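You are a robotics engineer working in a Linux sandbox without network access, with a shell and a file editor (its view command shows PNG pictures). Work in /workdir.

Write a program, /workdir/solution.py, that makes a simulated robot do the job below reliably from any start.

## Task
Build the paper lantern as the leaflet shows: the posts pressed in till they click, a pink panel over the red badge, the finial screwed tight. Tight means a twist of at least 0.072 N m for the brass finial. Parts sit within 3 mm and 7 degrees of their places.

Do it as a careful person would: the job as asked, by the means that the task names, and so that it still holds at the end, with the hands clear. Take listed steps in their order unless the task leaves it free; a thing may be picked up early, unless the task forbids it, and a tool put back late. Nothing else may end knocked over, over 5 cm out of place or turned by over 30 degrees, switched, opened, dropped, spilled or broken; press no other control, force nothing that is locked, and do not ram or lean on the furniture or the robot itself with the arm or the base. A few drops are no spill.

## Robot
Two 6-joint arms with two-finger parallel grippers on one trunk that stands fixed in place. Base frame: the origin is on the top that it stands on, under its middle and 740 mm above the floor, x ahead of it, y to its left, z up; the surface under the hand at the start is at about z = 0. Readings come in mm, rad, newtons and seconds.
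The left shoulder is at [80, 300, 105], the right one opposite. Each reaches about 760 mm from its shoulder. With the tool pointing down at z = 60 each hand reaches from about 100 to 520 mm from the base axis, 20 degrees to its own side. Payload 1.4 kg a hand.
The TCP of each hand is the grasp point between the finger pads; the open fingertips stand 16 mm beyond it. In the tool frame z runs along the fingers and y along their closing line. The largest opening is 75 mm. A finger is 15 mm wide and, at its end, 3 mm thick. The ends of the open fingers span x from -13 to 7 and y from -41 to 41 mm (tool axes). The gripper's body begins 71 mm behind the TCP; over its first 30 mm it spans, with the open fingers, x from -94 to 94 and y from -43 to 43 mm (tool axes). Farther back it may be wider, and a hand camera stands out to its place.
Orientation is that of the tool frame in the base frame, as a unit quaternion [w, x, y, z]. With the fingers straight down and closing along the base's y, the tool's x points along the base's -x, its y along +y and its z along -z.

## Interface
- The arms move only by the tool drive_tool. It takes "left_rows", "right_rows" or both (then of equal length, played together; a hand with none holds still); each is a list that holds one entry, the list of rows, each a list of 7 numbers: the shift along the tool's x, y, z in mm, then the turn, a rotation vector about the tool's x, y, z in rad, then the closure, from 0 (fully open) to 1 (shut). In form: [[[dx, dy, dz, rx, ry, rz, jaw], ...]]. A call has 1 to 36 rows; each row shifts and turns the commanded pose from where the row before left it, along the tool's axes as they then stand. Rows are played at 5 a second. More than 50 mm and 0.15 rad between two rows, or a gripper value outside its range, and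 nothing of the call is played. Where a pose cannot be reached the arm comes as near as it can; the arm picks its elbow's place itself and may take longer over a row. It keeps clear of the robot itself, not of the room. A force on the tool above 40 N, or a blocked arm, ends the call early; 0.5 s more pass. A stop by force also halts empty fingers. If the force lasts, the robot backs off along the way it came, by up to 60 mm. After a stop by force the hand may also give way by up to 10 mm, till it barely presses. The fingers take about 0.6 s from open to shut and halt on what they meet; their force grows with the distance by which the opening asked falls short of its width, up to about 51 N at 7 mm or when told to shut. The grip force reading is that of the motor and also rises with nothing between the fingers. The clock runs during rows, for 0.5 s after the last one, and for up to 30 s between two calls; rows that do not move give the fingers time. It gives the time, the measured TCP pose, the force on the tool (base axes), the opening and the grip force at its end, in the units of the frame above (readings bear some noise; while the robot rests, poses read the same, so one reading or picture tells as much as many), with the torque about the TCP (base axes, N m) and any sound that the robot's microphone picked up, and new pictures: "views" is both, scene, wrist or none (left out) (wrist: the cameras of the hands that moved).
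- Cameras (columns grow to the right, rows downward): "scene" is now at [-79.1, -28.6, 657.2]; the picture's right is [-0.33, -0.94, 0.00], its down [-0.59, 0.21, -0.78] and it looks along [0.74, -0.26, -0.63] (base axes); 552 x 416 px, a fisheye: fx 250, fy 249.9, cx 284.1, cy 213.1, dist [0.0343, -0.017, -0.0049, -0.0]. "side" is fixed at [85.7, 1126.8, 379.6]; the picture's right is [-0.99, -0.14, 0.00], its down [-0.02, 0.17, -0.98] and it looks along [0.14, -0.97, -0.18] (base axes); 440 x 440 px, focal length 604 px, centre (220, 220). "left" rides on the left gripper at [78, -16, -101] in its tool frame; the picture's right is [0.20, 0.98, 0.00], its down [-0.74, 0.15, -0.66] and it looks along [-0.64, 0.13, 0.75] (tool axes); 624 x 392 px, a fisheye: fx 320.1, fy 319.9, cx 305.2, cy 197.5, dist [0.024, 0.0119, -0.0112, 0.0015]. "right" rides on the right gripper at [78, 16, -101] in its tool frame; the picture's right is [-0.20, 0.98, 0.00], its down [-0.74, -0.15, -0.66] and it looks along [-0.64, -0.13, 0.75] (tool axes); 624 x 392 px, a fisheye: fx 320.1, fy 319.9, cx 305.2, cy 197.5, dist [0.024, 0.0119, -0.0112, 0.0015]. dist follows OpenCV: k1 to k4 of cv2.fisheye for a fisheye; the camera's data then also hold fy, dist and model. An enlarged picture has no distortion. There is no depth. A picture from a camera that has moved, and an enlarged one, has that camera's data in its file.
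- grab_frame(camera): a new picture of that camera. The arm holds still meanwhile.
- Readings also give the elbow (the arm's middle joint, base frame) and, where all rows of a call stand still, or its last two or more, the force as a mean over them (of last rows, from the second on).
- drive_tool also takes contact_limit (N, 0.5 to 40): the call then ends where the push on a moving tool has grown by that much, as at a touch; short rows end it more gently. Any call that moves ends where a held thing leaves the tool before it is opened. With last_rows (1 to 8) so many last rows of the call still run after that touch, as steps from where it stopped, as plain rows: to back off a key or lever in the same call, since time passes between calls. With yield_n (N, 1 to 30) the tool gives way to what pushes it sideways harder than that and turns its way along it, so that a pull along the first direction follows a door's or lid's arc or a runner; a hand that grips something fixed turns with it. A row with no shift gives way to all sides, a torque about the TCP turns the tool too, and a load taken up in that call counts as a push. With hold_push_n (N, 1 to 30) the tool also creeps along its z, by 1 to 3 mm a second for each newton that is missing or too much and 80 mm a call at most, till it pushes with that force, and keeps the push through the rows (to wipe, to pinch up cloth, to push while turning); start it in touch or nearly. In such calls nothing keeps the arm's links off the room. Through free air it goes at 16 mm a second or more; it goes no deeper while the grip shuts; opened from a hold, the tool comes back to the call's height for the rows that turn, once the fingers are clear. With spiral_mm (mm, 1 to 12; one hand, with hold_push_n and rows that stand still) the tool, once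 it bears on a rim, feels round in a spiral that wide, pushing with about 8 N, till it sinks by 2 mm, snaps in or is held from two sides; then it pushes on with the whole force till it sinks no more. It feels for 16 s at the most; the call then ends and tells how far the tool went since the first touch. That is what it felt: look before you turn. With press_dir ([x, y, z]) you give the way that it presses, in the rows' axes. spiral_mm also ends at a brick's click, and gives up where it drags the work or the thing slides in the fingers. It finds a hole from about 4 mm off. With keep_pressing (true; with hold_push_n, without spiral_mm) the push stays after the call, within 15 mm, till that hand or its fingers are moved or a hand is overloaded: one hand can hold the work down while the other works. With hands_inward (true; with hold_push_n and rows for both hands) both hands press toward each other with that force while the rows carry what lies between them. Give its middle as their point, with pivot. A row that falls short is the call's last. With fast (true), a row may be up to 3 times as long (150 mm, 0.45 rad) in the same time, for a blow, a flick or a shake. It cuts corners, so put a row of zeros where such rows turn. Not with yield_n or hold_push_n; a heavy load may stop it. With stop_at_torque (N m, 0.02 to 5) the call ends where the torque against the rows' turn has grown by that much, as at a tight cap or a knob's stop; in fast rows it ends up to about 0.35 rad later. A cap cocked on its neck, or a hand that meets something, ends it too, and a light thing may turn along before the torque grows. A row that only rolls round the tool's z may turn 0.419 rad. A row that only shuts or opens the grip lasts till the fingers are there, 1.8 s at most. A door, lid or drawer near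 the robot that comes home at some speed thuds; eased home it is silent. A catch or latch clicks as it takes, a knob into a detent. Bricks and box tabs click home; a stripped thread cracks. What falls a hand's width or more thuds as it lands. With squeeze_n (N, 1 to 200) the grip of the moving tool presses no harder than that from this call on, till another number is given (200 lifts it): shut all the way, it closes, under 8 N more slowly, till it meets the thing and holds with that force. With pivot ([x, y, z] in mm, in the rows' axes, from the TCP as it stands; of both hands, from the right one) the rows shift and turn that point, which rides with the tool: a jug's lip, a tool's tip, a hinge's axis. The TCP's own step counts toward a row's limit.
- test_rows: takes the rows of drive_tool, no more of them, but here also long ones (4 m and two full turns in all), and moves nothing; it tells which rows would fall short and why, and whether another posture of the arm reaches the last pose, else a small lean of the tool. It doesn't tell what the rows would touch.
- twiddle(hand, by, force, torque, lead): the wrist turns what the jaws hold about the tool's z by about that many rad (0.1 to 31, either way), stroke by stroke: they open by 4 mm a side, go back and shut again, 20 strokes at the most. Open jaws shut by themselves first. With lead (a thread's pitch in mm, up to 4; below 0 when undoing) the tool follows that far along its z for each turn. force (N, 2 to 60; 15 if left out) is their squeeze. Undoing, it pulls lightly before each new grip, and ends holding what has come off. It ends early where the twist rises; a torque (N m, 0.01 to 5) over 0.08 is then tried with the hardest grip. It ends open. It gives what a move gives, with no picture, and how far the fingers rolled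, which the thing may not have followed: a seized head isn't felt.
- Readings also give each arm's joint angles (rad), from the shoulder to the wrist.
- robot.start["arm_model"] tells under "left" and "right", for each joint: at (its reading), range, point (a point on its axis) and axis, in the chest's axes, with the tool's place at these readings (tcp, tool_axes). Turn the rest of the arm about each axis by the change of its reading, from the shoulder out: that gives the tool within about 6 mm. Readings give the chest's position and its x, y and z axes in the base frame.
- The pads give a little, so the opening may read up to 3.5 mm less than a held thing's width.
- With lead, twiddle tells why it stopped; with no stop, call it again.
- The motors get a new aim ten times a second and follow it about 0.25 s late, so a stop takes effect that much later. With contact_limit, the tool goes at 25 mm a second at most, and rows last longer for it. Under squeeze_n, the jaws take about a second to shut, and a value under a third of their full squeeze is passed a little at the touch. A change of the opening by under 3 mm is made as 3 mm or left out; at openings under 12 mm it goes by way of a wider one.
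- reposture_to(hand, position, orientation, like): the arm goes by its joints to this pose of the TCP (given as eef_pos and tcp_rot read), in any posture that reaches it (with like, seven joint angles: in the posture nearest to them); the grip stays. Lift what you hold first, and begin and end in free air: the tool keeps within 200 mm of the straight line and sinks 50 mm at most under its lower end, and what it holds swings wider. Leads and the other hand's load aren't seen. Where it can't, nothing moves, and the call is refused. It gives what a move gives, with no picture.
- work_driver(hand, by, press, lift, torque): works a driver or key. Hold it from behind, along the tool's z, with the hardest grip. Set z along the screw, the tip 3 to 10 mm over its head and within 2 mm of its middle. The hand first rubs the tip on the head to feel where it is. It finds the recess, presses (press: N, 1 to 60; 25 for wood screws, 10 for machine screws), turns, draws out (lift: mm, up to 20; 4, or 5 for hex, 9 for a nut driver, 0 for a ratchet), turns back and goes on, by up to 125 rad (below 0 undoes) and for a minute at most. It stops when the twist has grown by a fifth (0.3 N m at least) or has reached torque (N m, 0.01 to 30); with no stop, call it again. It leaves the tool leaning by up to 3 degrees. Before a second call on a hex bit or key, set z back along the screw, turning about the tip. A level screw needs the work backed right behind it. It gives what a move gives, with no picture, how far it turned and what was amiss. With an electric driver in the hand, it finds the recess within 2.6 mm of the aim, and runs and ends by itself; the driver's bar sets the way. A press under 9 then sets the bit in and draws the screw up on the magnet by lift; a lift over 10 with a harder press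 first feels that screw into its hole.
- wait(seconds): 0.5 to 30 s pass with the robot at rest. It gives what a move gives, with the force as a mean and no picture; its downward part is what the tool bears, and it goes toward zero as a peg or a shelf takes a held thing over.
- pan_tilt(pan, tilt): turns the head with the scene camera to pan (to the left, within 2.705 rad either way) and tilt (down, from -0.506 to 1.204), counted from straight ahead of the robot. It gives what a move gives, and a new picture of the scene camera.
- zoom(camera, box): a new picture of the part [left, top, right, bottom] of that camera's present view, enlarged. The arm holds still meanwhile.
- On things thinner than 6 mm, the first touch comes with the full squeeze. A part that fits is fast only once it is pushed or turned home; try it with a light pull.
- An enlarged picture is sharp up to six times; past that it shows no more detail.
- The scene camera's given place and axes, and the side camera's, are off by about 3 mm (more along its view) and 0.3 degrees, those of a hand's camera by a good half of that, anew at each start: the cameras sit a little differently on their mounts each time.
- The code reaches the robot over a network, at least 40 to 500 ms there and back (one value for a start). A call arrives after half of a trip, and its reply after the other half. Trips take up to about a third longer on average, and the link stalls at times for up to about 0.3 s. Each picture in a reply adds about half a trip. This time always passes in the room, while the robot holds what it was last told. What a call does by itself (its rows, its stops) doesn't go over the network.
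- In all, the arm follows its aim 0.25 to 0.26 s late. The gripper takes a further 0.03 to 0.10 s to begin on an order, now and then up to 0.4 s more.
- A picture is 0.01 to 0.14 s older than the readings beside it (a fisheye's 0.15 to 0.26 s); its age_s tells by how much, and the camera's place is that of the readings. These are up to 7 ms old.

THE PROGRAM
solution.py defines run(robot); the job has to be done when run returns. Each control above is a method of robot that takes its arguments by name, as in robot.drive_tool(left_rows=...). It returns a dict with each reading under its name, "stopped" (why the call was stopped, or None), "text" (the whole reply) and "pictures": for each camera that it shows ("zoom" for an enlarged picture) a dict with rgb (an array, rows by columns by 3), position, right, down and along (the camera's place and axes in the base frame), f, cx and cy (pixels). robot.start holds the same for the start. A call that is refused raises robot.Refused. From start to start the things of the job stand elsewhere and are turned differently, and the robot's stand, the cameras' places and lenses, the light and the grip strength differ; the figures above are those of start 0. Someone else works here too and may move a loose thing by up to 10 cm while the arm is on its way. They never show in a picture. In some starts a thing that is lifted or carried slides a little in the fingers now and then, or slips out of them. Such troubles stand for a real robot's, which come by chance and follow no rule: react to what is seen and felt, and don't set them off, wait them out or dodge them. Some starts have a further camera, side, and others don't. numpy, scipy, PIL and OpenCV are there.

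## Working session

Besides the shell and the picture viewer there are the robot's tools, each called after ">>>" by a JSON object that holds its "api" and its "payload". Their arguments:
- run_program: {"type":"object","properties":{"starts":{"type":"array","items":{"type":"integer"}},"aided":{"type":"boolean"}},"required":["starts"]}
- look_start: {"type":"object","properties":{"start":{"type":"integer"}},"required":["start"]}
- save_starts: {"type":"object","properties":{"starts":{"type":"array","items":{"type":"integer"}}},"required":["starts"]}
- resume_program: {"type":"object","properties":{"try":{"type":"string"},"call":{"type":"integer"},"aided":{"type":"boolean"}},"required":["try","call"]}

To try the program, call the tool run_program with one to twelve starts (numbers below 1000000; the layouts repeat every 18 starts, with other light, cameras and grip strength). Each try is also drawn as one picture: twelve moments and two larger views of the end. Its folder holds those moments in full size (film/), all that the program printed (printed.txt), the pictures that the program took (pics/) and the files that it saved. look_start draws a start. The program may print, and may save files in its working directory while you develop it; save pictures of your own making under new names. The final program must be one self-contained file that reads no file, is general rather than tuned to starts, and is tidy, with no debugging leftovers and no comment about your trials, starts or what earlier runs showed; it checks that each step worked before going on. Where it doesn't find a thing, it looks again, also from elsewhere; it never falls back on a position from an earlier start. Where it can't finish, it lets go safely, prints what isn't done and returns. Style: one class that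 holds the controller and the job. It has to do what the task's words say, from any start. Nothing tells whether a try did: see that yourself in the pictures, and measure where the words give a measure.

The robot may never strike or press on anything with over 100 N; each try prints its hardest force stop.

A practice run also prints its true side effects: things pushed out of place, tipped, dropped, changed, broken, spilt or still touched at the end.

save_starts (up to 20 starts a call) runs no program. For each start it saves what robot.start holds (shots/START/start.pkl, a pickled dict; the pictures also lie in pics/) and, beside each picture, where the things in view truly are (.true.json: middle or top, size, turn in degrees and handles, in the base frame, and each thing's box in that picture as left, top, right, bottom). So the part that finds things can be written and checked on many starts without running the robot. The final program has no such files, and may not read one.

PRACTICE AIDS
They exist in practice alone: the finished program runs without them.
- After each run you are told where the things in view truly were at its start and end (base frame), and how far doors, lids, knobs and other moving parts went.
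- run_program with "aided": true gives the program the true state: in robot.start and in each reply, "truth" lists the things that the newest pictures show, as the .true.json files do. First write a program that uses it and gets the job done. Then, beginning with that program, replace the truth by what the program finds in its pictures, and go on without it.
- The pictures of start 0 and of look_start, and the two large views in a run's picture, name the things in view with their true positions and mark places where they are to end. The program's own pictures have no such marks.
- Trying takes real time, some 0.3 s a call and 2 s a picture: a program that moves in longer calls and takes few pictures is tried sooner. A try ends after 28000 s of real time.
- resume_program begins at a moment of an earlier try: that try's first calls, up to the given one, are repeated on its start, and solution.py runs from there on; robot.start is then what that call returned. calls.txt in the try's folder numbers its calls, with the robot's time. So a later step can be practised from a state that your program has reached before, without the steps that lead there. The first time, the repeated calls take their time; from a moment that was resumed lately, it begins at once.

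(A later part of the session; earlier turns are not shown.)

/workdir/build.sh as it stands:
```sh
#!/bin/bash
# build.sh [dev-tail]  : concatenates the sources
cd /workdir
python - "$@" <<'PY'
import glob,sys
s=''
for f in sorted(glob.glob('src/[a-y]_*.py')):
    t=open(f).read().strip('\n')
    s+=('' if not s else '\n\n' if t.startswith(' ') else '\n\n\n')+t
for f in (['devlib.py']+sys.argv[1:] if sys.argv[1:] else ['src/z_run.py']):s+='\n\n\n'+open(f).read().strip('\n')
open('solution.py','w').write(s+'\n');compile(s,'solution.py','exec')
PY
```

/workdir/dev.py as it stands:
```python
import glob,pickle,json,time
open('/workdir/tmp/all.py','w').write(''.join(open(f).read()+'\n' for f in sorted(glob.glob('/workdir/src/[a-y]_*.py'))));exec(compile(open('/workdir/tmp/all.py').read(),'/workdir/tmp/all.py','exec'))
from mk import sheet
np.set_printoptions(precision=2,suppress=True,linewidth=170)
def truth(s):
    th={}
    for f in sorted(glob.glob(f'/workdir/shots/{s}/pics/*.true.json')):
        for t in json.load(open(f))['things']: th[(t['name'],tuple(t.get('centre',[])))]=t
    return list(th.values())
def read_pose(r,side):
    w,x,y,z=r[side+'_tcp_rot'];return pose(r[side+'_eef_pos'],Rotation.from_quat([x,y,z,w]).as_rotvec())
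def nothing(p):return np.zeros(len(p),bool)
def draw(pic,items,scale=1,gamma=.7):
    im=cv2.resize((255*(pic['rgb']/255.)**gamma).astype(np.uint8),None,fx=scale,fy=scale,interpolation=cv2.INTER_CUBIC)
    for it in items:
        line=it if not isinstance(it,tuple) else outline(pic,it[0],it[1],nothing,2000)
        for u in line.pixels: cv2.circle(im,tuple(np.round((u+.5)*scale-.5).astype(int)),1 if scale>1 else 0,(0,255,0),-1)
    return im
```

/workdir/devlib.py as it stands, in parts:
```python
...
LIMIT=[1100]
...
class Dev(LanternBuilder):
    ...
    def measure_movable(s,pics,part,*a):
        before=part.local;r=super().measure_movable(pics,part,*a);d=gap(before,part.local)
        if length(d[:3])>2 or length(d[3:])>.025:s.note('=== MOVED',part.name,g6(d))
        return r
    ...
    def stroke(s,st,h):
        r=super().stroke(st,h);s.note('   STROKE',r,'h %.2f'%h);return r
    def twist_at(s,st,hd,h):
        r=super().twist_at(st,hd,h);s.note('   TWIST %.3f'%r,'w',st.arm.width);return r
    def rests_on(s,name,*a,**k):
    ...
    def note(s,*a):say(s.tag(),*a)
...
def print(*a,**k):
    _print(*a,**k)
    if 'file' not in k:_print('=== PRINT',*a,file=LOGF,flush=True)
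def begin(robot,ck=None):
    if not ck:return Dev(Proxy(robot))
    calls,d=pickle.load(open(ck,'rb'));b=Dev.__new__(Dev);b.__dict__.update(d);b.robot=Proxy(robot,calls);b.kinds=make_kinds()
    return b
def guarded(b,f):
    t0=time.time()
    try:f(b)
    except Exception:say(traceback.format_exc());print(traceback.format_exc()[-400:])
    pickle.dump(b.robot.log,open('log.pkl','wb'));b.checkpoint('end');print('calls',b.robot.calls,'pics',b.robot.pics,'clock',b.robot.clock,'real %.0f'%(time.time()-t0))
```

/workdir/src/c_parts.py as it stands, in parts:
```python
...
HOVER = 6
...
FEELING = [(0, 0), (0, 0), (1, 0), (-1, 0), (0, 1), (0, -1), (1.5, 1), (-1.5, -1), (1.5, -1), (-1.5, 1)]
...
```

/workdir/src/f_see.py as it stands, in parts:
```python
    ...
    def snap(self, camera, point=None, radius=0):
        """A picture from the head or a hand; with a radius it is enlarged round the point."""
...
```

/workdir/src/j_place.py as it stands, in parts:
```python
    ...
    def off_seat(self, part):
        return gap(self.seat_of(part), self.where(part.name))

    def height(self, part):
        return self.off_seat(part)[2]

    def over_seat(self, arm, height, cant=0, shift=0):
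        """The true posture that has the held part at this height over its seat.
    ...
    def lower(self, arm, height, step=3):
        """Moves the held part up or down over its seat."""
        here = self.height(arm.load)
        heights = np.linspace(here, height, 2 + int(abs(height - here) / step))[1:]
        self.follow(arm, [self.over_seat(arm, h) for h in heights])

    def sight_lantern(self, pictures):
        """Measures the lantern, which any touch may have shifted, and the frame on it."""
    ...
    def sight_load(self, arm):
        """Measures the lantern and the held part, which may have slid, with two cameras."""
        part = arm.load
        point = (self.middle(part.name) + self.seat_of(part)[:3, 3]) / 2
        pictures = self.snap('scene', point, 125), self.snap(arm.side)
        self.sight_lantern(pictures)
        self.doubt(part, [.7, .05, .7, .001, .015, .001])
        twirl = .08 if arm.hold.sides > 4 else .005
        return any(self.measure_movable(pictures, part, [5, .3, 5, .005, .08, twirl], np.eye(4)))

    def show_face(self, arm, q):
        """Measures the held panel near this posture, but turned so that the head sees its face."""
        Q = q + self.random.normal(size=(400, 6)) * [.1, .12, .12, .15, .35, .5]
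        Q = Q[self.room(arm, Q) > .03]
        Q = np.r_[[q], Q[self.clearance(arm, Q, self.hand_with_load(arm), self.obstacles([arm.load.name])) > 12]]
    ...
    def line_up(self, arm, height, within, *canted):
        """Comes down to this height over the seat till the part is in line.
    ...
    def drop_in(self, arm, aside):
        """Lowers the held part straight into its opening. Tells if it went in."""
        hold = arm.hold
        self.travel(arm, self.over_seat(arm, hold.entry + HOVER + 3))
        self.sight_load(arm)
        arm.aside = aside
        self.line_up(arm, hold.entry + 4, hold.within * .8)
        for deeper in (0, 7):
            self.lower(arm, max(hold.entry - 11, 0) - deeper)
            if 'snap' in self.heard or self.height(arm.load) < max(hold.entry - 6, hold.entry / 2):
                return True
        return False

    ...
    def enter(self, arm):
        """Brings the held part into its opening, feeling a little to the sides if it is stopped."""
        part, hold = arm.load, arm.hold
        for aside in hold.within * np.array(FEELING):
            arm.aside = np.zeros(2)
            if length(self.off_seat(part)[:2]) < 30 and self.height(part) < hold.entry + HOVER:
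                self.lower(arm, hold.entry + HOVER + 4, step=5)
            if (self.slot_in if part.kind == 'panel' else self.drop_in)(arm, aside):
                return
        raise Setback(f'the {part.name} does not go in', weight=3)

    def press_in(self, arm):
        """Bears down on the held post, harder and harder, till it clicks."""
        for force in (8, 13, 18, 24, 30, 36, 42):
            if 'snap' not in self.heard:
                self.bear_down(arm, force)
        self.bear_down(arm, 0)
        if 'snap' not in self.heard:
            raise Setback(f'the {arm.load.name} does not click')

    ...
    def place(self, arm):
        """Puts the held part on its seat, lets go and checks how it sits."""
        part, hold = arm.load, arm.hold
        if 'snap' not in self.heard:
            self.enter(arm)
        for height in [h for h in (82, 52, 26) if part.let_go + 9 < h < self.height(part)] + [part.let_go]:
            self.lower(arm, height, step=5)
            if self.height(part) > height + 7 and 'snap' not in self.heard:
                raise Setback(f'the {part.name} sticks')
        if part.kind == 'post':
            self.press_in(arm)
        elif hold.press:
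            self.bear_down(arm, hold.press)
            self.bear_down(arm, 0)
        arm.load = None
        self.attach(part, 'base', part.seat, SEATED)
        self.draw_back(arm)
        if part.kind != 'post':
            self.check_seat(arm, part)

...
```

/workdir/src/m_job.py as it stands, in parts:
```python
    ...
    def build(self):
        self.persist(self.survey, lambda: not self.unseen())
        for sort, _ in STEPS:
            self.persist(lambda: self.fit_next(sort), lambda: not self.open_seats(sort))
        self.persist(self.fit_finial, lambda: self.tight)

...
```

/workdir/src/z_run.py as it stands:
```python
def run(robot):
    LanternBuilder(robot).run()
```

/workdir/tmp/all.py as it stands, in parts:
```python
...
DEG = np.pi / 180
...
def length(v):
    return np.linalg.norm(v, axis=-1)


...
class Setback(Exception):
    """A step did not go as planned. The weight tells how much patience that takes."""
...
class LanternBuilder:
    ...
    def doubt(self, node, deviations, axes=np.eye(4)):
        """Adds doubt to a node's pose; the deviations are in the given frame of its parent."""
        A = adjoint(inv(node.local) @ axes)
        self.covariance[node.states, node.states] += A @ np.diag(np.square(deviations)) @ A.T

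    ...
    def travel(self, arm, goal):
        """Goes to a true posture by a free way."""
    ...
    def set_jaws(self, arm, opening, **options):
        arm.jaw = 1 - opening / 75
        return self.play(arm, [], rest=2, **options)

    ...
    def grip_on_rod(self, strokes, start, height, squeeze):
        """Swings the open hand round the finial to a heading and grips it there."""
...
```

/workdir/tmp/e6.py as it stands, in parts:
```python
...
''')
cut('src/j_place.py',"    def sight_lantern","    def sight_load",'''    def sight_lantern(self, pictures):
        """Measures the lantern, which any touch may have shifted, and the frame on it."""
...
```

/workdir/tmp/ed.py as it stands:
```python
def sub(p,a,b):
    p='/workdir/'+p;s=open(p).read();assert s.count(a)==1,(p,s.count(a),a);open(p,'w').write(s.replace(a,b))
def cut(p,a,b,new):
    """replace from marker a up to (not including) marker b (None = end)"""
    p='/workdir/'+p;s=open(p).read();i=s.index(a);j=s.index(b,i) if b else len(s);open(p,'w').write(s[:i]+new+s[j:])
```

```bash
cd /workdir && cat > tmp/e8.py <<'P'
from ed import *
sub('src/j_place.py','''        self.travel(arm, self.over_seat(arm, hold.entry + HOVER + 3))
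        self.sight_load(arm)
        arm.aside = aside
''','''        self.travel(arm, self.over_seat(arm, hold.entry + HOVER + 3))
        self.sight_load(arm)
        arm.aside = aside
''')
sub('src/j_place.py','''self.height(arm.load) < max(hold.entry - 6, hold.entry / 2):''','''self.height(arm.load) < hold.entry - 3:''')
sub('src/j_place.py','''        part, hold = arm.load, arm.hold
        for aside in hold.within * np.array(FEELING):
            arm.aside = np.zeros(2)
''','''        part, hold = arm.load, arm.hold
        if length(self.off_seat(part)[:2]) > 30 and hold.entry < 20:
            self.travel(arm, self.over_seat(arm, hold.entry + 35))
            self.sight_held([self.snap(arm.side)], arm)
        for aside in hold.within * np.array(FEELING):
            arm.aside = np.zeros(2)
''')
sub('src/j_place.py','''        self.sight_lantern(pictures)
        self.doubt(part, [.7, .05, .7, .001, .015, .001])
        twirl = .08 if arm.hold.sides > 4 else .005
        return any(self.measure_movable(pictures, part, [5, .3, 5, .005, .08, twirl], np.eye(4)))
''','''        self.sight_lantern(pictures)
        return self.sight_held(pictures, arm)

    def sight_held(self, pictures, arm):
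        """Measures the held part, which may have slid in the fingers."""
        self.doubt(arm.load, [.7, .05, .7, .001, .015, .001])
        twirl = .08 if arm.hold.sides > 4 else .005
        return any(self.measure_movable(pictures, arm.load, [6, .3, 8, .005, .08, twirl], np.eye(4)))
''')
sub('src/j_place.py','''        """Measures the lantern and the held part, which may have slid, with two cameras."""''','''        """Measures the lantern and the held part with two cameras."""''')
sub('src/j_place.py','''    def press_in(self, arm):''','''    def sink(self, arm, height):
        """Lowers the held part in its opening. Where it catches, it is eased and moved aside."""
        part, hold = arm.load, arm.hold
        for aside in hold.within * np.array(FEELING[1:]):
            self.lower(arm, height, step=4)
            caught = self.height(part)
            if caught < height + 7.5 or 'snap' in self.heard:
                return
            arm.aside = np.zeros(2)
            self.lower(arm, caught + 12)
            self.sight_load(arm)
            arm.aside = aside
            self.line_up(arm, caught + 3, hold.within)
        raise Setback(f'the {part.name} sticks', weight=3)

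    def press_in(self, arm):''')
sub('src/j_place.py','''            self.lower(arm, height, step=5)
            if self.height(part) > height + 7 and 'snap' not in self.heard:
                raise Setback(f'the {part.name} sticks')
''','''            self.sink(arm, height)
''')
sub('devlib.py','''        r=super().stroke(st,h);s.note('   STROKE',r,'h %.2f'%h);return r''','''        r=super().stroke(st,h);s.note('   STROKE',r,'h %.2f'%h,s.yaws(st) if h<.8 else '');return r
    def yaws(s,st):
        if not s.robot.truth:return ''
        s.robot.grab_frame(camera=st.arm.side);return [(t['name'][-5:],t['yaw'],t['tilt'],t['centre'][2]) for t in s.robot.truth if t['name'] in('lantern base','lantern roof','brass finial')]''')
sub('devlib.py','''s.note('   TWIST %.3f'%r,'w',st.arm.width);return r''','''s.note('   TWIST %.3f'%r,'w',st.arm.width,'hd %.0f'%(hd/DEG),'g',s.robot.last[st.arm.side+'_grasp_force'],s.yaws(st) if st.arm.width<28 else '');return r''')
P
cd tmp && python e8.py && cd .. && cat > ex9.py <<'P'
LIMIT[0]=950
def job(b):
    b.build();print('built')
    st=b.strokes;arm=st.arm
    for sq in (10,18,28,50):
        b.note('TEST squeeze',sq)
        start,*hs=st.headings.mean()+np.arange(15,-16,-5)*DEG
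        b.grip_on_rod(st,start,0,sq)
        for h in hs:
            b.twist_at(st,h,-1)
            if 'crack' in b.heard:break
        b.set_jaws(arm,33);b.note('TEST open',b.yaws(st))
        if 'crack' in b.heard:print('CRACK');break
def run(robot):guarded(begin(robot),job)
P
./build.sh ex9.py
```

```text
(no output)
```

>>> {"api": "run_program", "payload": {"starts": [7,9,10,11], "aided": true}}

```text
start 7: the program ran to its end; ended at 682 s after 413 calls; force stops 0; side effects: none; picture: runs/029_start7/film.png
truly, at the start (base frame, mm): lantern base middle [278.0, -99.0, 13.0], turned -76.0 degrees; lantern panel middle [212.0, 168.0, 63.0], turned -84.0 degrees; lantern panel middle [351.0, 184.0, 63.0], turned -84.0 degrees; lantern panel middle [281.0, 176.0, 63.0], turned -84.0 degrees; lantern panel middle [420.0, 192.0, 63.0], turned -84.0 degrees; battery tea light middle [131.0, -489.0, 24.0], turned 157.0 degrees; top frame middle [264.0, -347.0, 39.0], turned 71.0 degrees; lantern roof middle [430.0, -355.0, 34.0], turned -90.0 degrees; lantern post middle [222.0, 57.0, 77.0], turned -84.0 degrees; lantern post middle [292.0, 65.0, 77.0], turned -84.0 degrees; lantern post middle [362.0, 72.0, 77.0], turned -84.0 degrees; lantern post middle [431.0, 80.0, 77.0], turned -84.0 degrees; brass finial middle [394.0, -558.0, 12.0], turned 85.0 degrees; roof board middle [355.0, -400.0, 4.0], turned -90.0 degrees; tea towel middle [326.0, 417.0, 21.0], its own corners [[207.0, 488.0, 7.0], [207.0, 332.0, 19.0], [443.0, 346.0, 7.0], [443.0, 487.0, 7.0]], 32% lying open; linen tray middle [325.0, 415.0, 20.0], turned -90.0 degrees
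truly, at the end (base frame, mm): lantern base middle [278.0, -99.0, 13.0], turned -76.0 degrees; lantern panel middle [236.0, -109.0, 81.0], turned -76.0 degrees; lantern panel middle [268.0, -58.0, 81.0], turned -166.0 degrees; lantern panel middle [320.0, -90.0, 81.0], turned -76.0 degrees; lantern panel middle [288.0, -142.0, 81.0], turned -166.0 degrees; battery tea light middle [278.0, -100.0, 38.0], turned -70.0 degrees; top frame middle [279.0, -99.0, 169.0], turned 104.0 degrees; lantern roof middle [278.0, -98.0, 167.0], turned -76.0 degrees; lantern post middle [310.0, -47.0, 81.0], turned -166.0 degrees; lantern post middle [247.0, -151.0, 81.0], turned -166.0 degrees; lantern post middle [330.0, -131.0, 81.0], turned -76.0 degrees; lantern post middle [226.0, -68.0, 81.0], turned -166.0 degrees; brass finial middle [279.0, -99.0, 213.0], turned 178.0 degrees; post board middle [319.0, 140.0, 13.0], turned -84.0 degrees; leaflet middle [605.0, -120.0, 133.0], turned -90.0 degrees; roof board middle [355.0, -400.0, 4.0], turned -90.0 degrees
the finial is not on the rod
the right arm cannot reach
the right arm cannot reach
the right arm cannot reach
the right arm cannot reach
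the right arm cannot reach
the right arm cannot reach
the right arm cannot reach
n fit_finial
    self.travel(arm, self.reach(arm, T @ raised(-hold.back)))
                     ~~~~~~~~~~^^^^^^^^^^^^^^^^^^^^^^^^^^^^^
  File "solution.py", line 1120, in reach
    return self.line_to(arm, T, 1e4)[0]
           ~~~~~~~~~~~~^^^^^^^^^^^^^
  File "solution.py", line 1116, in line_to
    raise Setback(f'the {arm.side} arm cannot reach')
<run_path>.Setback: the right arm cannot reach

calls 413 pics 125 clock 681.6 real 955

start 9: the program ran to its end; ended at 300 s after 138 calls; force stops 0; side effects: none; picture: runs/029_start9/film.png
truly, at the start (base frame, mm): lantern base middle [289.0, 228.0, 13.0], turned -109.0 degrees; lantern panel middle [226.0, 521.0, 63.0], turned -88.0 degrees; lantern panel middle [366.0, 525.0, 63.0], turned -88.0 degrees; lantern panel middle [296.0, 523.0, 63.0], turned -88.0 degrees; lantern panel middle [436.0, 527.0, 63.0], turned -88.0 degrees; battery tea light middle [393.0, -152.0, 32.0], turned -55.0 degrees; top frame middle [272.0, -5.0, 39.0], turned -90.0 degrees; lantern roof middle [430.0, -5.0, 34.0], turned -90.0 degrees; lantern post middle [228.0, 409.0, 77.0], turned -88.0 degrees; lantern post middle [298.0, 411.0, 77.0], turned -88.0 degrees; lantern post middle [368.0, 413.0, 77.0], turned -88.0 degrees; lantern post middle [438.0, 415.0, 77.0], turned -88.0 degrees; brass finial middle [347.0, -228.0, 12.0], turned 21.0 degrees; tea towel middle [326.0, 767.0, 21.0], its own corners [[207.0, 838.0, 7.0], [207.0, 682.0, 19.0], [443.0, 696.0, 7.0], [443.0, 837.0, 7.0]], 32% lying open; linen tray middle [325.0, 765.0, 20.0], turned -90.0 degrees; lid middle [630.0, -290.0, 88.0], turned -86.0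 degrees
truly, at the end (base frame, mm): lantern base middle [289.0, 228.0, 13.0], turned -109.0 degrees; lantern panel middle [226.0, 521.0, 63.0], turned -88.0 degrees; lantern panel middle [366.0, 525.0, 63.0], turned -88.0 degrees; lantern panel middle [296.0, 523.0, 63.0], turned -88.0 degrees; lantern panel middle [436.0, 527.0, 63.0], turned -88.0 degrees; battery tea light middle [393.0, -152.0, 32.0], turned -55.0 degrees; top frame middle [272.0, -5.0, 39.0], turned -90.0 degrees; lantern roof middle [430.0, -5.0, 34.0], turned -90.0 degrees; lantern post middle [228.0, 409.0, 77.0], turned -88.0 degrees; lantern post middle [298.0, 411.0, 77.0], turned -88.0 degrees; lantern post middle [368.0, 413.0, 77.0], turned -88.0 degrees; lantern post middle [438.0, 415.0, 77.0], turned -88.0 degrees; brass finial middle [347.0, -228.0, 12.0], turned 21.0 degrees; roof board middle [355.0, -50.0, 4.0], turned -90.0 degrees; lid middle [630.0, -290.0, 88.0], turned -86.0 degrees
cannot find the base, the kit
cannot find the base, the kit
cannot find the base, the kit
elf.unseen())
    ~~~~~~~~~~~~^^^^^^^^^^^^^^^^^^^^^^^^^^^^^^^^^^^^^^^^
  File "solution.py", line 2023, in persist
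    step()
    ~~~~^^
  File "solution.py", line 1743, in survey
    self.find(self.unseen())
    ~~~~~~~~~^^^^^^^^^^^^^^^
  File "solution.py", line 1708, in find
    raise Setback('cannot find the ' + ', the '.join(kinds), weight=3)
<run_path>.Setback: cannot find the base, the kit

calls 138 pics 124 clock 258.0 real 441

start 10: the program ran to its end; ended at 1198 s after 732 calls; force stops 0; side effects: lantern roof is still touched; picture: runs/029_start10/film.png
truly, at the start (base frame, mm): lantern base middle [316.0, -50.0, 13.0], turned -96.0 degrees; lantern panel middle [236.0, 231.0, 63.0], turned -92.0 degrees; lantern panel middle [376.0, 226.0, 63.0], turned -92.0 degrees; lantern panel middle [307.0, 229.0, 63.0], turned -92.0 degrees; lantern panel middle [446.0, 224.0, 63.0], turned -92.0 degrees; battery tea light middle [357.0, -490.0, 27.0], turned -178.0 degrees; top frame middle [206.0, -320.0, 39.0], turned 87.0 degrees; lantern roof middle [430.0, -305.0, 34.0], turned -90.0 degrees; lantern post middle [230.0, 120.0, 77.0], turned -92.0 degrees; lantern post middle [300.0, 117.0, 77.0], turned -92.0 degrees; lantern post middle [370.0, 114.0, 77.0], turned -92.0 degrees; lantern post middle [440.0, 112.0, 77.0], turned -92.0 degrees; brass finial middle [218.0, -511.0, 12.0], turned -150.0 degrees; roof board middle [355.0, -350.0, 4.0], turned -90.0 degrees; post board middle [337.0, 188.0, 13.0], turned -92.0 degrees; tea towel middle [326.0, 467.0, 21.0], its own corners [[207.0, 538.0, 7.0], [207.0, 382.0, 19.0], [443.0, 396.0, 7.0], [443.0, 537.0, 7.0]], 32% lying open
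truly, at the end (base frame, mm): lantern base middle [314.0, -47.0, 13.0], turned -124.0 degrees; lantern panel middle [351.0, -71.0, 81.0], turned -124.0 degrees; lantern panel middle [290.0, -83.0, 81.0], turned -34.0 degrees; lantern panel middle [278.0, -23.0, 81.0], turned -124.0 degrees; lantern panel middle [338.0, -11.0, 81.0], turned -34.0 degrees; battery tea light middle [313.0, -47.0, 38.0], turned -148.0 degrees; top frame middle [314.0, -47.0, 169.0], turned 55.0 degrees; lantern roof middle [315.0, -47.0, 166.0], turned -35.0 degrees; lantern post middle [326.0, -107.0, 81.0], turned 146.0 degrees; lantern post middle [254.0, -59.0, 81.0], turned 146.0 degrees; lantern post middle [374.0, -35.0, 81.0], turned -124.0 degrees; lantern post middle [303.0, 13.0, 81.0], turned 146.0 degrees; brass finial middle [314.0, -47.0, 207.0], turned 162.0 degrees; post board middle [337.0, 188.0, 13.0], turned -92.0 degrees; teapot lid middle [646.0, 397.0, 129.0], turned -70.0 degrees; mug middle [670.0, 220.0, 48.0], turned -120.0 degrees
built
calls 732 pics 214 clock 1197.4 real 2136

start 11: the program ran to its end; ended at 690 s after 387 calls; force stops 0; side effects: none; picture: runs/029_start11/film.png
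truly, at the start (base frame, mm): lantern base middle [305.0, -133.0, 13.0], turned -115.0 degrees; lantern panel middle [221.0, 173.0, 63.0], turned -93.0 degrees; lantern panel middle [361.0, 166.0, 63.0], turned -93.0 degrees; lantern panel middle [291.0, 170.0, 63.0], turned -93.0 degrees; lantern panel middle [431.0, 162.0, 63.0], turned -93.0 degrees; battery tea light middle [291.0, -501.0, 32.0], turned -80.0 degrees; top frame middle [253.0, -363.0, 39.0], turned -112.0 degrees; lantern roof middle [430.0, -355.0, 34.0], turned -90.0 degrees; lantern post middle [213.0, 62.0, 77.0], turned -93.0 degrees; lantern post middle [283.0, 58.0, 77.0], turned -93.0 degrees; lantern post middle [353.0, 54.0, 77.0], turned -93.0 degrees; lantern post middle [423.0, 50.0, 77.0], turned -93.0 degrees; brass finial middle [368.0, -506.0, 20.0], turned -38.0 degrees; roof board middle [355.0, -400.0, 4.0], turned -90.0 degrees; tea towel middle [326.0, 417.0, 21.0], its own corners [[207.0, 488.0, 7.0], [207.0, 332.0, 19.0], [443.0, 346.0, 7.0], [443.0, 487.0, 7.0]], 32% lying open; linen tray middle [325.0, 415.0, 20.0], turned -90.0 degrees
truly, at the end (base frame, mm): lantern base middle [305.0, -134.0, 13.0], turned -115.0 degrees; lantern panel middle [345.0, -151.0, 81.0], turned -115.0 degrees; lantern panel middle [324.0, -94.0, 81.0], turned -25.0 degrees; lantern panel middle [267.0, -115.0, 81.0], turned -115.0 degrees; lantern panel middle [287.0, -173.0, 81.0], turned 155.0 degrees; battery tea light middle [307.0, -133.0, 38.0], turned -1.0 degrees; top frame middle [306.0, -134.0, 169.0], turned -115.0 degrees; lantern roof middle [306.0, -133.0, 167.0], turned -25.0 degrees; lantern post middle [363.0, -113.0, 81.0], turned -115.0 degrees; lantern post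 middle [326.0, -191.0, 81.0], turned -115.0 degrees; lantern post middle [249.0, -154.0, 81.0], turned -115.0 degrees; lantern post middle [285.0, -77.0, 81.0], turned -115.0 degrees; brass finial middle [370.0, -502.0, 20.0], turned 63.0 degrees; roof board middle [355.0, -400.0, 4.0], turned -90.0 degrees; tea towel middle [326.0, 417.0, 21.0], its own corners [[207.0, 488.0, 7.0], [207.0, 332.0, 19.0], [443.0, 346.0, 7.0], [443.0, 487.0, 7.0]], 32% lying open; linen tray middle [325.0, 415.0, 20.0], turned -90.0 degrees
the finial is not where it was
the finial is not where it was
the finial is not where it was
the finial is not where it was
the finial is not where it was
the finial is not where it was
the finial is not where it was
the finial is not where it was
                                                                                                       ~~~~~~~~~~~~^^^^^^^^^^^^^^^^^^^^^^
  File "solution.py", line 1303, in pick
    self.sight_loose(arm, part)
    ~~~~~~~~~~~~~~~~^^^^^^^^^^^
  File "solution.py", line 1296, in sight_loose
    raise Setback(f'the {part.name} is not where it was')
<run_path>.Setback: the finial is not where it was

calls 387 pics 129 clock 689.6 real 890
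```

```bash
cd /workdir; grep -E "STROKE|TWIST|TEST|stopped" runs/029_start10/log.txt | cut -c1-190 | tail -75
```

```text
#566 t1051    TWIST 0.108 w 32.8 hd 49 g 0.1 
#567 t1052    TWIST 0.107 w 32.8 hd 46 g 0.4 
#568 t1054    TWIST 0.084 w 32.8 hd 43 g 0.1 
#569 t1055    TWIST 0.077 w 32.8 hd 40 g 0.1 
#570 t1056    TWIST 0.043 w 32.8 hd 37 g 0.0 
#576 t1063    TWIST 0.135 w 22.8 hd 52 g 23.5 [(' base', -96.0, 0, 13.0), (' roof', -6.0, 0, 167.0), ('inial', -67.0, 0, 207.0)]
#578 t1064    TWIST 0.093 w 22.8 hd 49 g 23.2 [(' base', -96.0, 0, 13.0), (' roof', -6.0, 0, 167.0), ('inial', -69.0, 0, 207.0)]
#580 t1065    TWIST 0.117 w 22.8 hd 46 g 23.0 [(' base', -96.0, 0, 13.0), (' roof', -6.0, 0, 167.0), ('inial', -72.0, 0, 207.0)]
#582 t1067    TWIST 0.095 w 22.8 hd 43 g 23.5 [(' base', -96.0, 0, 13.0), (' roof', -6.0, 0, 167.0), ('inial', -75.0, 0, 207.0)]
#584 t1068    TWIST 0.069 w 22.8 hd 40 g 23.5 [(' base', -96.0, 0, 13.0), (' roof', -6.0, 0, 167.0), ('inial', -78.0, 0, 207.0)]
#586 t1070    TWIST 0.099 w 22.8 hd 37 g 23.2 [(' base', -96.0, 0, 13.0), (' roof', -6.0, 0, 167.0), ('inial', -81.0, 0, 207.0)]
#588 t1071    TWIST 0.129 w 22.6 hd 34 g 29.8 [(' base', -96.0, 0, 13.0), (' roof', -7.0, 0, 167.0), ('inial', -83.0, 0, 207.0)]
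#590 t1073    TWIST 0.185 w 22.6 hd 31 g 29.4 [(' base', -96.0, 0, 13.0), (' roof', -7.0, 0, 167.0), ('inial', -86.0, 0, 207.0)]
#597 t1081    TWIST 0.120 w 22.8 hd 52 g 34.2 [(' base', -96.0, 0, 13.0), (' roof', -6.0, 0, 167.0), ('inial', -88.0, 0, 207.0)]
#599 t1082    TWIST 0.122 w 22.8 hd 49 g 34.6 [(' base', -96.0, 0, 13.0), (' roof', -6.0, 0, 167.0), ('inial', -91.0, 0, 207.0)]
#601 t1084    TWIST 0.097 w 22.8 hd 46 g 34.9 [(' base', -96.0, 0, 13.0), (' roof', -6.0, 0, 167.0), ('inial', -94.0, 0, 207.0)]
#603 t1085    TWIST 0.166 w 22.8 hd 43 g 34.8 [(' base', -96.0, 0, 13.0), (' roof', -7.0, 0, 167.0), ('inial', -96.0, 0, 207.0)]
#605 t1086    TWIST 0.117 w 22.8 hd 40 g 35.0 [(' base', -96.0, 0, 13.0), (' roof', -7.0, 0, 167.0), ('inial', -100.0, 0, 207.0)]
#607 t1088    TWIST 0.186 w 22.8 hd 37 g 34.7 [(' base', -96.0, 0, 13.0), (' roof', -7.0, 0, 167.0), ('inial', -102.0, 0, 207.0)]
#609 t1089    TWIST 0.150 w 22.8 hd 34 g 34.5 [(' base', -96.0, 0, 13.0), (' roof', -7.0, 0, 167.0), ('inial', -105.0, 0, 207.0)]
#611 t1090    TWIST 0.264 w 23.0 hd 31 g 35.3 [(' base', -96.0, 0, 13.0), (' roof', -7.0, 0, 167.0), ('inial', -107.0, 0, 207.0)]
   #618 drive_tool ['stopped in row 4 (right hand): the torque grew by the amount asked; the commanded pose is now the measured one']
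#620 t1100    STROKE False h 0.00 [(' base', -96.0, 0, 13.0), (' roof', -6.0, 0, 167.0), ('inial', -118.0, 0, 207.0)]
#625 t1106    TWIST 0.054 w 33.0 hd 52 g 0.1 
#626 t1107    TWIST 0.088 w 33.0 hd 49 g 0.1 
#627 t1108    TWIST 0.083 w 33.0 hd 46 g 0.0 
#628 t1109    TWIST 0.079 w 33.0 hd 43 g 0.1 
#629 t1110    TWIST 0.059 w 33.0 hd 40 g 0.0 
#630 t1112    TWIST 0.052 w 33.0 hd 37 g 0.1 
#636 t1118    TWIST 0.116 w 23.2 hd 52 g 23.3 [(' base', -96.0, 0, 13.0), (' roof', -7.0, 0, 167.0), ('inial', -121.0, 0, 207.0)]
#638 t1120    TWIST 0.183 w 23.2 hd 49 g 23.6 [(' base', -96.0, 0, 13.0), (' roof', -7.0, 0, 167.0), ('inial', -124.0, 0, 207.0)]
#640 t1121    TWIST 0.110 w 23.2 hd 46 g 23.2 [(' base', -96.0, 0, 13.0), (' roof', -7.0, 0, 167.0), ('inial', -127.0, 0, 207.0)]
#642 t1122    TWIST 0.099 w 23.2 hd 43 g 23.2 [(' base', -96.0, 0, 13.0), (' roof', -7.0, 0, 166.0), ('inial', -130.0, 0, 207.0)]
#644 t1124    TWIST 0.121 w 23.2 hd 40 g 23.1 [(' base', -96.0, 0, 13.0), (' roof', -7.0, 0, 166.0), ('inial', -133.0, 0, 207.0)]
#646 t1125    TWIST 0.093 w 23.2 hd 37 g 23.6 [(' base', -96.0, 0, 13.0), (' roof', -7.0, 0, 166.0), ('inial', -136.0, 0, 207.0)]
#648 t1126    TWIST 0.110 w 23.2 hd 34 g 23.1 [(' base', -96.0, 0, 13.0), (' roof', -7.0, 0, 167.0), ('inial', -139.0, 0, 207.0)]
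#650 t1128    TWIST 0.130 w 23.2 hd 31 g 23.3 [(' base', -96.0, 0, 13.0), (' roof', -7.0, 0, 167.0), ('inial', -142.0, 0, 207.0)]
#657 t1136    TWIST 0.151 w 22.6 hd 52 g 35.0 [(' base', -96.0, 0, 13.0), (' roof', -7.0, 0, 167.0), ('inial', -143.0, 0, 207.0)]
#659 t1137    TWIST 0.112 w 22.6 hd 49 g 34.7 [(' base', -96.0, 0, 13.0), (' roof', -7.0, 0, 166.0), ('inial', -146.0, 0, 207.0)]
#661 t1138    TWIST 0.160 w 22.6 hd 46 g 34.4 [(' base', -96.0, 0, 13.0), (' roof', -7.0, 0, 166.0), ('inial', -149.0, 0, 207.0)]
#663 t1140    TWIST 0.169 w 22.6 hd 43 g 34.9 [(' base', -96.0, 0, 13.0), (' roof', -7.0, 0, 166.0), ('inial', -152.0, 0, 207.0)]
#665 t1141    TWIST 0.212 w 22.6 hd 40 g 34.6 [(' base', -96.0, 0, 13.0), (' roof', -7.0, 0, 166.0), ('inial', -154.0, 0, 207.0)]
#667 t1143    TWIST 0.292 w 22.6 hd 37 g 35.5 [(' base', -96.0, 0, 13.0), (' roof', -8.0, 0, 166.0), ('inial', -155.0, 0, 207.0)]
#668 t1144 TEST squeeze 10
#672 t1148    TWIST 0.165 w 23.0 hd 53 g 12.1 [(' base', -96.0, 0, 13.0), (' roof', -8.0, 0, 167.0), ('inial', -155.0, 0, 207.0)]
#674 t1150    TWIST 0.174 w 23.0 hd 48 g 13.0 [(' base', -96.0, 0, 13.0), (' roof', -8.0, 0, 167.0), ('inial', -155.0, 0, 207.0)]
#676 t1151    TWIST 0.191 w 22.8 hd 43 g 12.2 [(' base', -96.0, 0, 13.0), (' roof', -8.0, 0, 167.0), ('inial', -155.0, 0, 207.0)]
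#678 t1153    TWIST 0.209 w 23.0 hd 38 g 12.6 [(' base', -96.0, 0, 13.0), (' roof', -8.0, 0, 167.0), ('inial', -155.0, 0, 207.0)]
#680 t1154    TWIST 0.250 w 23.2 hd 33 g 13.6 [(' base', -96.0, 0, 13.0), (' roof', -8.0, 0, 167.0), ('inial', -155.0, 0, 207.0)]
#682 t1156    TWIST 0.269 w 23.4 hd 28 g 11.4 [(' base', -96.0, 0, 13.0), (' roof', -8.0, 0, 167.0), ('inial', -155.0, 0, 207.0)]
#684 t1157 TEST open [(' base', -96.0, 0, 13.0), (' roof', -8.0, 0, 167.0), ('inial', -155.0, 0, 207.0)]
#684 t1157 TEST squeeze 18
#688 t1163    TWIST 0.133 w 23.0 hd 53 g 17.2 [(' base', -96.0, 0, 13.0), (' roof', -8.0, 0, 166.0), ('inial', -155.0, 0, 207.0)]
#690 t1164    TWIST 0.225 w 22.8 hd 48 g 16.0 [(' base', -96.0, 0, 13.0), (' roof', -8.0, 0, 166.0), ('inial', -157.0, 0, 207.0)]
#692 t1165    TWIST 0.241 w 22.8 hd 43 g 16.2 [(' base', -96.0, 0, 13.0), (' roof', -8.0, 0, 166.0), ('inial', -161.0, 0, 207.0)]
#694 t1167    TWIST 0.187 w 22.8 hd 38 g 16.3 [(' base', -96.0, 0, 13.0), (' roof', -8.0, 0, 166.0), ('inial', -165.0, 0, 207.0)]
#696 t1168    TWIST 0.223 w 22.8 hd 33 g 16.5 [(' base', -96.0, 0, 13.0), (' roof', -8.0, 0, 166.0), ('inial', -166.0, 0, 207.0)]
#698 t1170    TWIST 0.170 w 22.8 hd 28 g 17.0 [(' base', -96.0, 0, 13.0), (' roof', -8.0, 0, 167.0), ('inial', -167.0, 0, 207.0)]
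#700 t1171 TEST open [(' base', -96.0, 0, 13.0), (' roof', -8.0, 0, 166.0), ('inial', -166.0, 0, 207.0)]
#700 t1171 TEST squeeze 28
#704 t1176    TWIST 0.210 w 23.2 hd 53 g 29.5 [(' base', -96.0, 0, 13.0), (' roof', -8.0, 0, 167.0), ('inial', -167.0, 0, 207.0)]
#706 t1178    TWIST 0.200 w 22.8 hd 48 g 28.4 [(' base', -96.0, 0, 13.0), (' roof', -8.0, 0, 167.0), ('inial', -167.0, 0, 207.0)]
#708 t1179    TWIST 0.198 w 22.8 hd 43 g 27.2 [(' base', -96.0, 0, 13.0), (' roof', -8.0, 0, 167.0), ('inial', -167.0, 0, 207.0)]
#710 t1181    TWIST 0.220 w 22.6 hd 38 g 26.7 [(' base', -96.0, 0, 13.0), (' roof', -8.0, 0, 167.0), ('inial', -168.0, 0, 207.0)]
#712 t1182    TWIST 0.286 w 22.8 hd 33 g 27.5 [(' base', -97.0, 0, 13.0), (' roof', -9.0, 0, 167.0), ('inial', -170.0, 0, 207.0)]
#714 t1183    TWIST 0.396 w 22.8 hd 28 g 27.9 [(' base', -101.0, 0, 13.0), (' roof', -13.0, 0, 167.0), ('inial', -174.0, 0, 207.0)]
#716 t1185 TEST open [(' base', -101.0, 0, 13.0), (' roof', -13.0, 0, 167.0), ('inial', -174.0, 0, 207.0)]
#716 t1185 TEST squeeze 50
#720 t1189    TWIST 0.271 w 22.8 hd 53 g 47.0 [(' base', -103.0, 0, 13.0), (' roof', -14.0, 0, 167.0), ('inial', -175.0, 0, 207.0)]
#722 t1190    TWIST 0.395 w 22.8 hd 48 g 47.1 [(' base', -106.0, 0, 13.0), (' roof', -17.0, 0, 167.0), ('inial', -179.0, 0, 207.0)]
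#724 t1192    TWIST 0.335 w 22.8 hd 43 g 47.8 [(' base', -110.0, 0, 13.0), (' roof', -22.0, 0, 167.0), ('inial', 176.0, 0, 207.0)]
#726 t1193    TWIST 0.383 w 22.8 hd 38 g 47.4 [(' base', -115.0, 0, 13.0), (' roof', -26.0, 0, 167.0), ('inial', 171.0, 0, 207.0)]
#728 t1195    TWIST 0.354 w 22.8 hd 33 g 47.3 [(' base', -119.0, 0, 13.0), (' roof', -31.0, 0, 167.0), ('inial', 166.0, 0, 207.0)]
#730 t1196    TWIST 0.344 w 22.8 hd 28 g 47.4 [(' base', -124.0, 0, 13.0), (' roof', -35.0, 0, 167.0), ('inial', 162.0, 0, 207.0)]
#732 t1197 TEST open [(' base', -124.0, 0, 13.0), (' roof', -35.0, 0, 166.0), ('inial', 162.0, 0, 207.0)]
```

```bash
cd /workdir; sed -n '/=== pick finial/,$p' runs/029_start7/log.txt | grep -v " move " | cut -c1-170 | tail -48 | head -40; echo; sed -n '/=== pick finial/,$p' runs/029_start11/log.txt | grep -v " move " | cut -c1-170 | head -30; echo; grep -E "loose (base|kit)|PRINT" runs/029_start9/log.txt | cut -c1-170 | head -30
```

```text
   #409 t678 see scene base True sc 0.83 sh 3010 su 0 d 0.1 0.0 0.0 | -0.0 -0.0 0.1 cpu 0.10
   #411 t678 see close-up finial False sc 0.38 sh 721 su 1 d 0.0 0.0 0.0 | 0.0 0.0 -0.0 cpu 0.21
   #411 t678 see close-up roof True sc 0.80 sh 848 su 5 d 0.5 0.1 0.5 | -0.0 -0.2 -0.0 cpu 0.16
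#411 t678    sighted False rel 0.0 0.0 6.4 | 0.0 -0.0 0.0
   truth finial [279.0, -99.0, 213.0] 178.0 0 est 278.1 -97.7 214.0 108.7 0.3
=== PRINT the finial is not on the rod
=== PRINT the right arm cannot reach
=== PRINT the right arm cannot reach
=== PRINT the right arm cannot reach
=== PRINT the right arm cannot reach
=== PRINT the right arm cannot reach
=== PRINT the right arm cannot reach
=== PRINT the right arm cannot reach
Traceback (most recent call last):
  File "solution.py", line 2150, in guarded
    try:f(b)
        ~^^^
  File "solution.py", line 2157, in job
    b.build();print('built')
    ~~~~~~~^^
  File "solution.py", line 2034, in build
    self.persist(self.fit_finial, lambda: self.tight)
    ~~~~~~~~~~~~^^^^^^^^^^^^^^^^^^^^^^^^^^^^^^^^^^^^^
  File "solution.py", line 2023, in persist
    step()
    ~~~~^^
  File "solution.py", line 1958, in fit_finial
    self.travel(arm, self.reach(arm, T @ raised(-hold.back)))
                     ~~~~~~~~~~^^^^^^^^^^^^^^^^^^^^^^^^^^^^^
  File "solution.py", line 1120, in reach
    return self.line_to(arm, T, 1e4)[0]
           ~~~~~~~~~~~~^^^^^^^^^^^^^
  File "solution.py", line 1116, in line_to
    raise Setback(f'the {arm.side} arm cannot reach')
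<run_path>.Setback: the right arm cannot reach

=== PRINT n fit_finial
    self.travel(arm, self.reach(arm, T @ raised(-hold.back)))
                     ~~~~~~~~~~^^^^^^^^^^^^^^^^^^^^^^^^^^^^^
  File "solution.py", line 1120, in reach

#328 t566 === pick finial right tilt 24 z 19
   #331 t574 see right camera finial False sc 0.07 sh 212 su 0 d 0.0 0.0 0.0 | 0.0 0.0 0.0 cpu 0.14
   #332 t574 see scene finial False sc 0.12 sh 151 su 0 d -0.0 -0.0 0.0 | 0.0 0.0 -0.0 cpu 0.12
#332 t574 === LOSE finial
   truth finial [370.0, -502.0, 20.0] 63.0 85 est 371.0 -509.4 19.1 -0.2 4.6
=== PRINT the finial is not where it was
#332 t574 checkpoint lost332 call 332
#335 t579    loose finial scene f811 366.0 -500.0 0.0 merit 0.92 score 0.68 share 0.99 at 373.3 -505.9 3.6 lean 1
#336 t579    loose finial scene f1689 373.5 -505.6 0.0 merit 0.86 score 0.62 share 0.97 at 372.7 -505.9 3.7 lean 3
   #336 t579 see scene finial True sc 0.63 sh 204 su 0 d -0.1 -0.1 -0.0 | -0.4 0.5 -0.0 cpu 0.14
#336 t579 === pick finial right tilt 24 z 19
   #338 t584 see right camera finial False sc 0.27 sh 214 su 0 d 0.0 -0.0 0.0 | -0.0 0.0 -0.0 cpu 0.13
   #339 t584 see scene finial None sc 0.64 sh 22 su 0 d -0.0 0.0 0.0 | 0.0 0.0 -0.0 cpu 0.07
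#339 t584 === LOSE finial
   truth finial [370.0, -502.0, 20.0] 63.0 85 est 373.3 -505.3 18.7 -0.1 3.8
=== PRINT the finial is not where it was
#339 t584 checkpoint lost339 call 339
#342 t592    loose finial scene f811 366.0 -500.0 0.0 merit 0.94 score 0.70 share 1.00 at 373.1 -506.0 3.7 lean 1
#343 t592    loose finial scene f1689 373.3 -505.7 0.0 merit 0.82 score 0.58 share 1.00 at 372.4 -505.8 4.0 lean 3
   #343 t592 see scene finial True sc 0.60 sh 214 su 0 d -0.1 -0.1 -0.0 | -0.5 0.4 -0.0 cpu 0.14
#343 t592 === pick finial right tilt 24 z 19
   #346 t601 see right camera finial False sc 0.29 sh 213 su 0 d 0.0 0.0 0.0 | 0.0 -0.0 0.0 cpu 0.16
   #347 t601 see scene finial None sc 0.77 sh 20 su 0 d 0.0 0.0 0.0 | 0.0 0.0 -0.0 cpu 0.07
#347 t601 === LOSE finial
   truth finial [370.0, -502.0, 20.0] 63.0 85 est 373.0 -505.0 19.0 -0.2 4.0
=== PRINT the finial is not where it was
#347 t601 checkpoint lost347 call 347
#350 t609    loose finial scene f811 366.0 -500.0 0.0 merit 0.93 score 0.69 share 1.00 at 373.2 -505.9 3.7 lean 1
#351 t609    loose finial scene f1689 373.4 -505.6 0.0 merit 0.83 score 0.59 share 1.00 at 372.7 -505.9 3.7 lean 3
   #351 t609 see scene finial True sc 0.61 sh 214 su 0 d -0.1 -0.1 -0.0 | -0.5 0.4 -0.0 cpu 0.14

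#9 t11    loose base scene f729 282.0 223.0 0.0 merit 0.99 score 0.79 share 1.00 at 287.2 227.4 -0.1 lean 0
#10 t11    loose base scene f1610 287.3 227.4 0.0 merit 0.73 score 0.56 share 1.00 at 286.9 227.5 -0.1 lean 0
#10 t11    loose base scene f654 282.0 223.0 0.0 merit 1.03 score 0.84 share 1.00 at 287.3 227.6 -0.1 lean 0
#11 t11    loose base scene f1591 287.3 227.6 0.0 merit 0.69 score 0.52 share 1.00 at 287.1 227.6 -0.1 lean 0
#11 t11    loose base scene f799 99.0 -467.0 0.0 merit 0.13 score 0.18 share 0.40 at 110.1 -407.9 -0.0 lean 0
#11 t11    loose base scene f799 3.0 -458.0 0.0 merit 0.29 score 0.25 share 1.00 at 11.3 -463.6 0.0 lean 0
#11 t11    loose base scene f799 270.0 -641.0 0.0 merit 0.03 score 0.03 share 0.50 at 291.8 -602.4 -0.0 lean 0
#11 t11    loose base scene f511 300.0 181.0 0.0 merit 0.24 score 0.30 share 1.00 at 324.8 212.9 0.0 lean 0
#11 t11    loose kit scene f729 408.0 523.0 0.0 merit 0.80 score 0.67 share 0.68 at 329.2 410.0 -0.0 lean 0
#12 t11    loose kit scene f721 408.0 523.0 0.0 merit 0.79 score 0.68 share 0.68 at 329.1 410.0 -0.0 lean 0
#12 t11    loose kit scene f654 411.0 523.0 0.0 merit 0.59 score 0.45 share 0.97 at 337.9 552.9 0.0 lean 0
#25 t48    loose base scene f727 282.0 223.0 0.0 merit 0.91 score 0.72 share 1.00 at 287.3 227.5 -0.1 lean 0
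#26 t48    loose base scene f1591 287.3 227.5 0.0 merit 0.50 score 0.32 share 1.00 at 287.5 228.0 -0.0 lean 0
#26 t48    loose base scene f655 282.0 223.0 0.0 merit 0.95 score 0.76 share 1.00 at 287.3 227.6 -0.1 lean 0
#27 t48    loose base scene f1591 287.3 227.6 0.0 merit 0.50 score 0.32 share 1.00 at 287.5 228.0 -0.0 lean 0
#27 t48    loose base scene f806 354.0 -440.0 0.0 merit 0.13 score 0.15 share 0.33 at 350.0 -373.7 0.0 lean 0
#27 t48    loose base scene f806 3.0 -446.0 0.0 merit 0.34 score 0.21 share 1.00 at 15.3 -463.1 -0.0 lean 0
#27 t48    loose base scene f806 192.0 -440.0 0.0 merit 0.13 score 0.12 share 0.38 at 192.6 -380.1 -0.0 lean 0
#27 t48    loose base scene f727 468.0 565.0 0.0 merit 0.40 score 0.38 share 1.00 at 430.7 525.3 -0.0 lean 0
#27 t48    loose kit scene f727 369.0 529.0 0.0 merit 0.77 score 0.62 share 1.00 at 330.3 410.5 -0.1 lean 0
#28 t48    loose kit scene f720 369.0 529.0 0.0 merit 0.78 score 0.63 share 1.00 at 330.2 410.4 -0.1 lean 0
#28 t48    loose kit scene f655 414.0 526.0 0.0 merit 0.52 score 0.37 share 1.00 at 340.6 554.4 -0.0 lean 0
#30 t48    loose base scene f727 282.0 223.0 0.0 merit 0.91 score 0.72 share 1.00 at 287.3 227.6 -0.1 lean 0
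#31 t48    loose base scene f1591 287.3 227.6 0.0 merit 0.50 score 0.32 share 1.00 at 287.5 228.0 -0.0 lean 0
#31 t48    loose base scene f655 282.0 223.0 0.0 merit 0.94 score 0.75 share 1.00 at 287.3 227.6 -0.1 lean 0
#32 t48    loose base scene f1591 287.3 227.6 0.0 merit 0.50 score 0.31 share 1.00 at 287.5 228.0 -0.0 lean 0
#32 t48    loose base scene f727 468.0 565.0 0.0 merit 0.40 score 0.39 share 1.00 at 430.6 525.3 -0.0 lean 0
#32 t48    loose base scene f655 465.0 565.0 0.0 merit 0.43 score 0.41 share 1.00 at 431.0 549.7 -0.0 lean 0
#32 t48    loose base scene f727 381.0 742.0 0.0 merit 0.57 score 0.52 share 1.00 at 399.9 767.3 0.0 lean 0
#32 t48    loose base scene f727 249.0 730.0 0.0 merit 0.39 score 0.40 share 1.00 at 287.7 779.7 0.0 lean 0
```

```bash
cd /workdir && cat t15.py t17.py | head -60; ls runs/029_start9/pics | head -30; ls runs/029_start11/fit_33* runs/029_start11/fit_34* runs/029_start7/fit_4*
```

```text
exec(open('dev.py').read())
def pics_by_call(run):
    L=pickle.load(open(f'runs/{run}/log.pkl','rb'))
    files=sorted(f for f in glob.glob(f'runs/{run}/pics/*.png') if not f.split('/')[-1].startswith('000'))
    calls=[(n,name) for n,name,k,r in L if name in('zoom','grab_frame','pan_tilt')]
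    assert len(files)==len(calls),(len(files),len(calls))
    return {n:f for (n,_),f in zip(calls,files)}
def load(f):
    p=json.load(open(f[:-4]+'.json'));p['rgb']=cv2.imread(f)[...,::-1].copy();return p
if __name__=='__main__':
    S=make_shape([box(-37.5,37.5,-1,1,0,110)],step=2)
    outs=[]
    for run,call,mid,yaw in [('023_start0',231,(309,-141,200),-97),('023_start0',239,(314,-141,198),-95),('022_start3',263,(304,169,203),179),('022_start3',290,(309,256,202),179)]:
        p=load(pics_by_call(run)[call]);C=camera_pose(p)
        W=pose(mid,(0,0,yaw*DEG))@raised(-55)
        hid=lambda P:apply(inv(W)@C,P)[:,2]>92
        f=fit_outline(p,S,inv(C)@W,np.diag([4,4,4,.02,.02,.02])**2,hid,12)
        side=np.sign(inv(f.T)[1,3])
        g=np.stack(np.meshgrid(np.arange(-40,40,.125),[side],np.arange(112,-2,-.125)),-1)[0].transpose(1,0,2)
        uv=project(p,apply(f.T,g)).astype(np.float32)
        im=cv2.remap(p['rgb'],uv[...,0],uv[...,1],cv2.INTER_CUBIC);outs.append(im)
        gr=cv2.GaussianBlur(im.astype(np.float32),(0,0),2)
        row=gr[int((112-18)*8):int((112-13)*8)].mean(0);d=length(np.diff(row,axis=0))
        pk=lambda d,a,b:a+d[a:b].argmax()+.5
        print(run,call,'score %.2f'%f.score,'x edges',[pk(d,a,b)/8-40 for a,b in((0,50),(80,160),(480,560),(590,639))])
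        col=gr[:,int(18*8):int(22*8)].mean(1);d=length(np.diff(col,axis=0))
        print('   z edges',[112-pk(d,a,b)/8 for a,b in((870,911),(760,860))])
    cv2.imwrite('tmp/m.png',cv2.resize(np.hstack(outs),None,fx=.6,fy=.6)[...,::-1])
exec(open('dev.py').read())
class R: pass
import sys
class U(pickle.Unpickler):
    def find_class(s,m,n):
        return globals()[n] if n in globals() and m not in('builtins',) and 'numpy' not in m and m!='types' else super().find_class(m,n)
def restore(f):
    calls,d=U(open(f,'rb')).load();b=LanternBuilder.__new__(LanternBuilder);b.__dict__.update(d);b.kinds=make_kinds();return b
if __name__=='__main__':
    b=restore('runs/023_start0/ck_end.pkl');arm=b.arms['right']
    print(b.where('right'),list(b.parts),[(p.name,p.parent) for p in b.parts.values()],b.right_bound)
    print(b.clearance(arm,b.posture(arm),b.hand_with_load(arm),b.obstacles()))
000_left.json
000_left.png
000_right.json
000_right.png
000_scene.json
000_scene.png
000_side.json
000_side.png
005_scene.json
005_scene.png
006_zoom.json
006_zoom.png
007_zoom.json
007_zoom.png
008_scene.json
008_scene.png
009_zoom.json
009_zoom.png
010_zoom.json
010_zoom.png
011_zoom.json
011_zoom.png
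012_zoom.json
012_zoom.png
013_zoom.json
013_zoom.png
015_zoom.json
015_zoom.png
016_zoom.json
016_zoom.png
runs/029_start11/fit_331r.jpg
runs/029_start11/fit_332s.jpg
runs/029_start11/fit_336s.jpg
runs/029_start11/fit_338r.jpg
runs/029_start11/fit_339s.jpg
runs/029_start11/fit_343s.jpg
runs/029_start11/fit_346r.jpg
runs/029_start11/fit_347s.jpg
runs/029_start7/fit_406r.jpg
runs/029_start7/fit_409s.jpg
runs/029_start7/fit_411c.jpg
```

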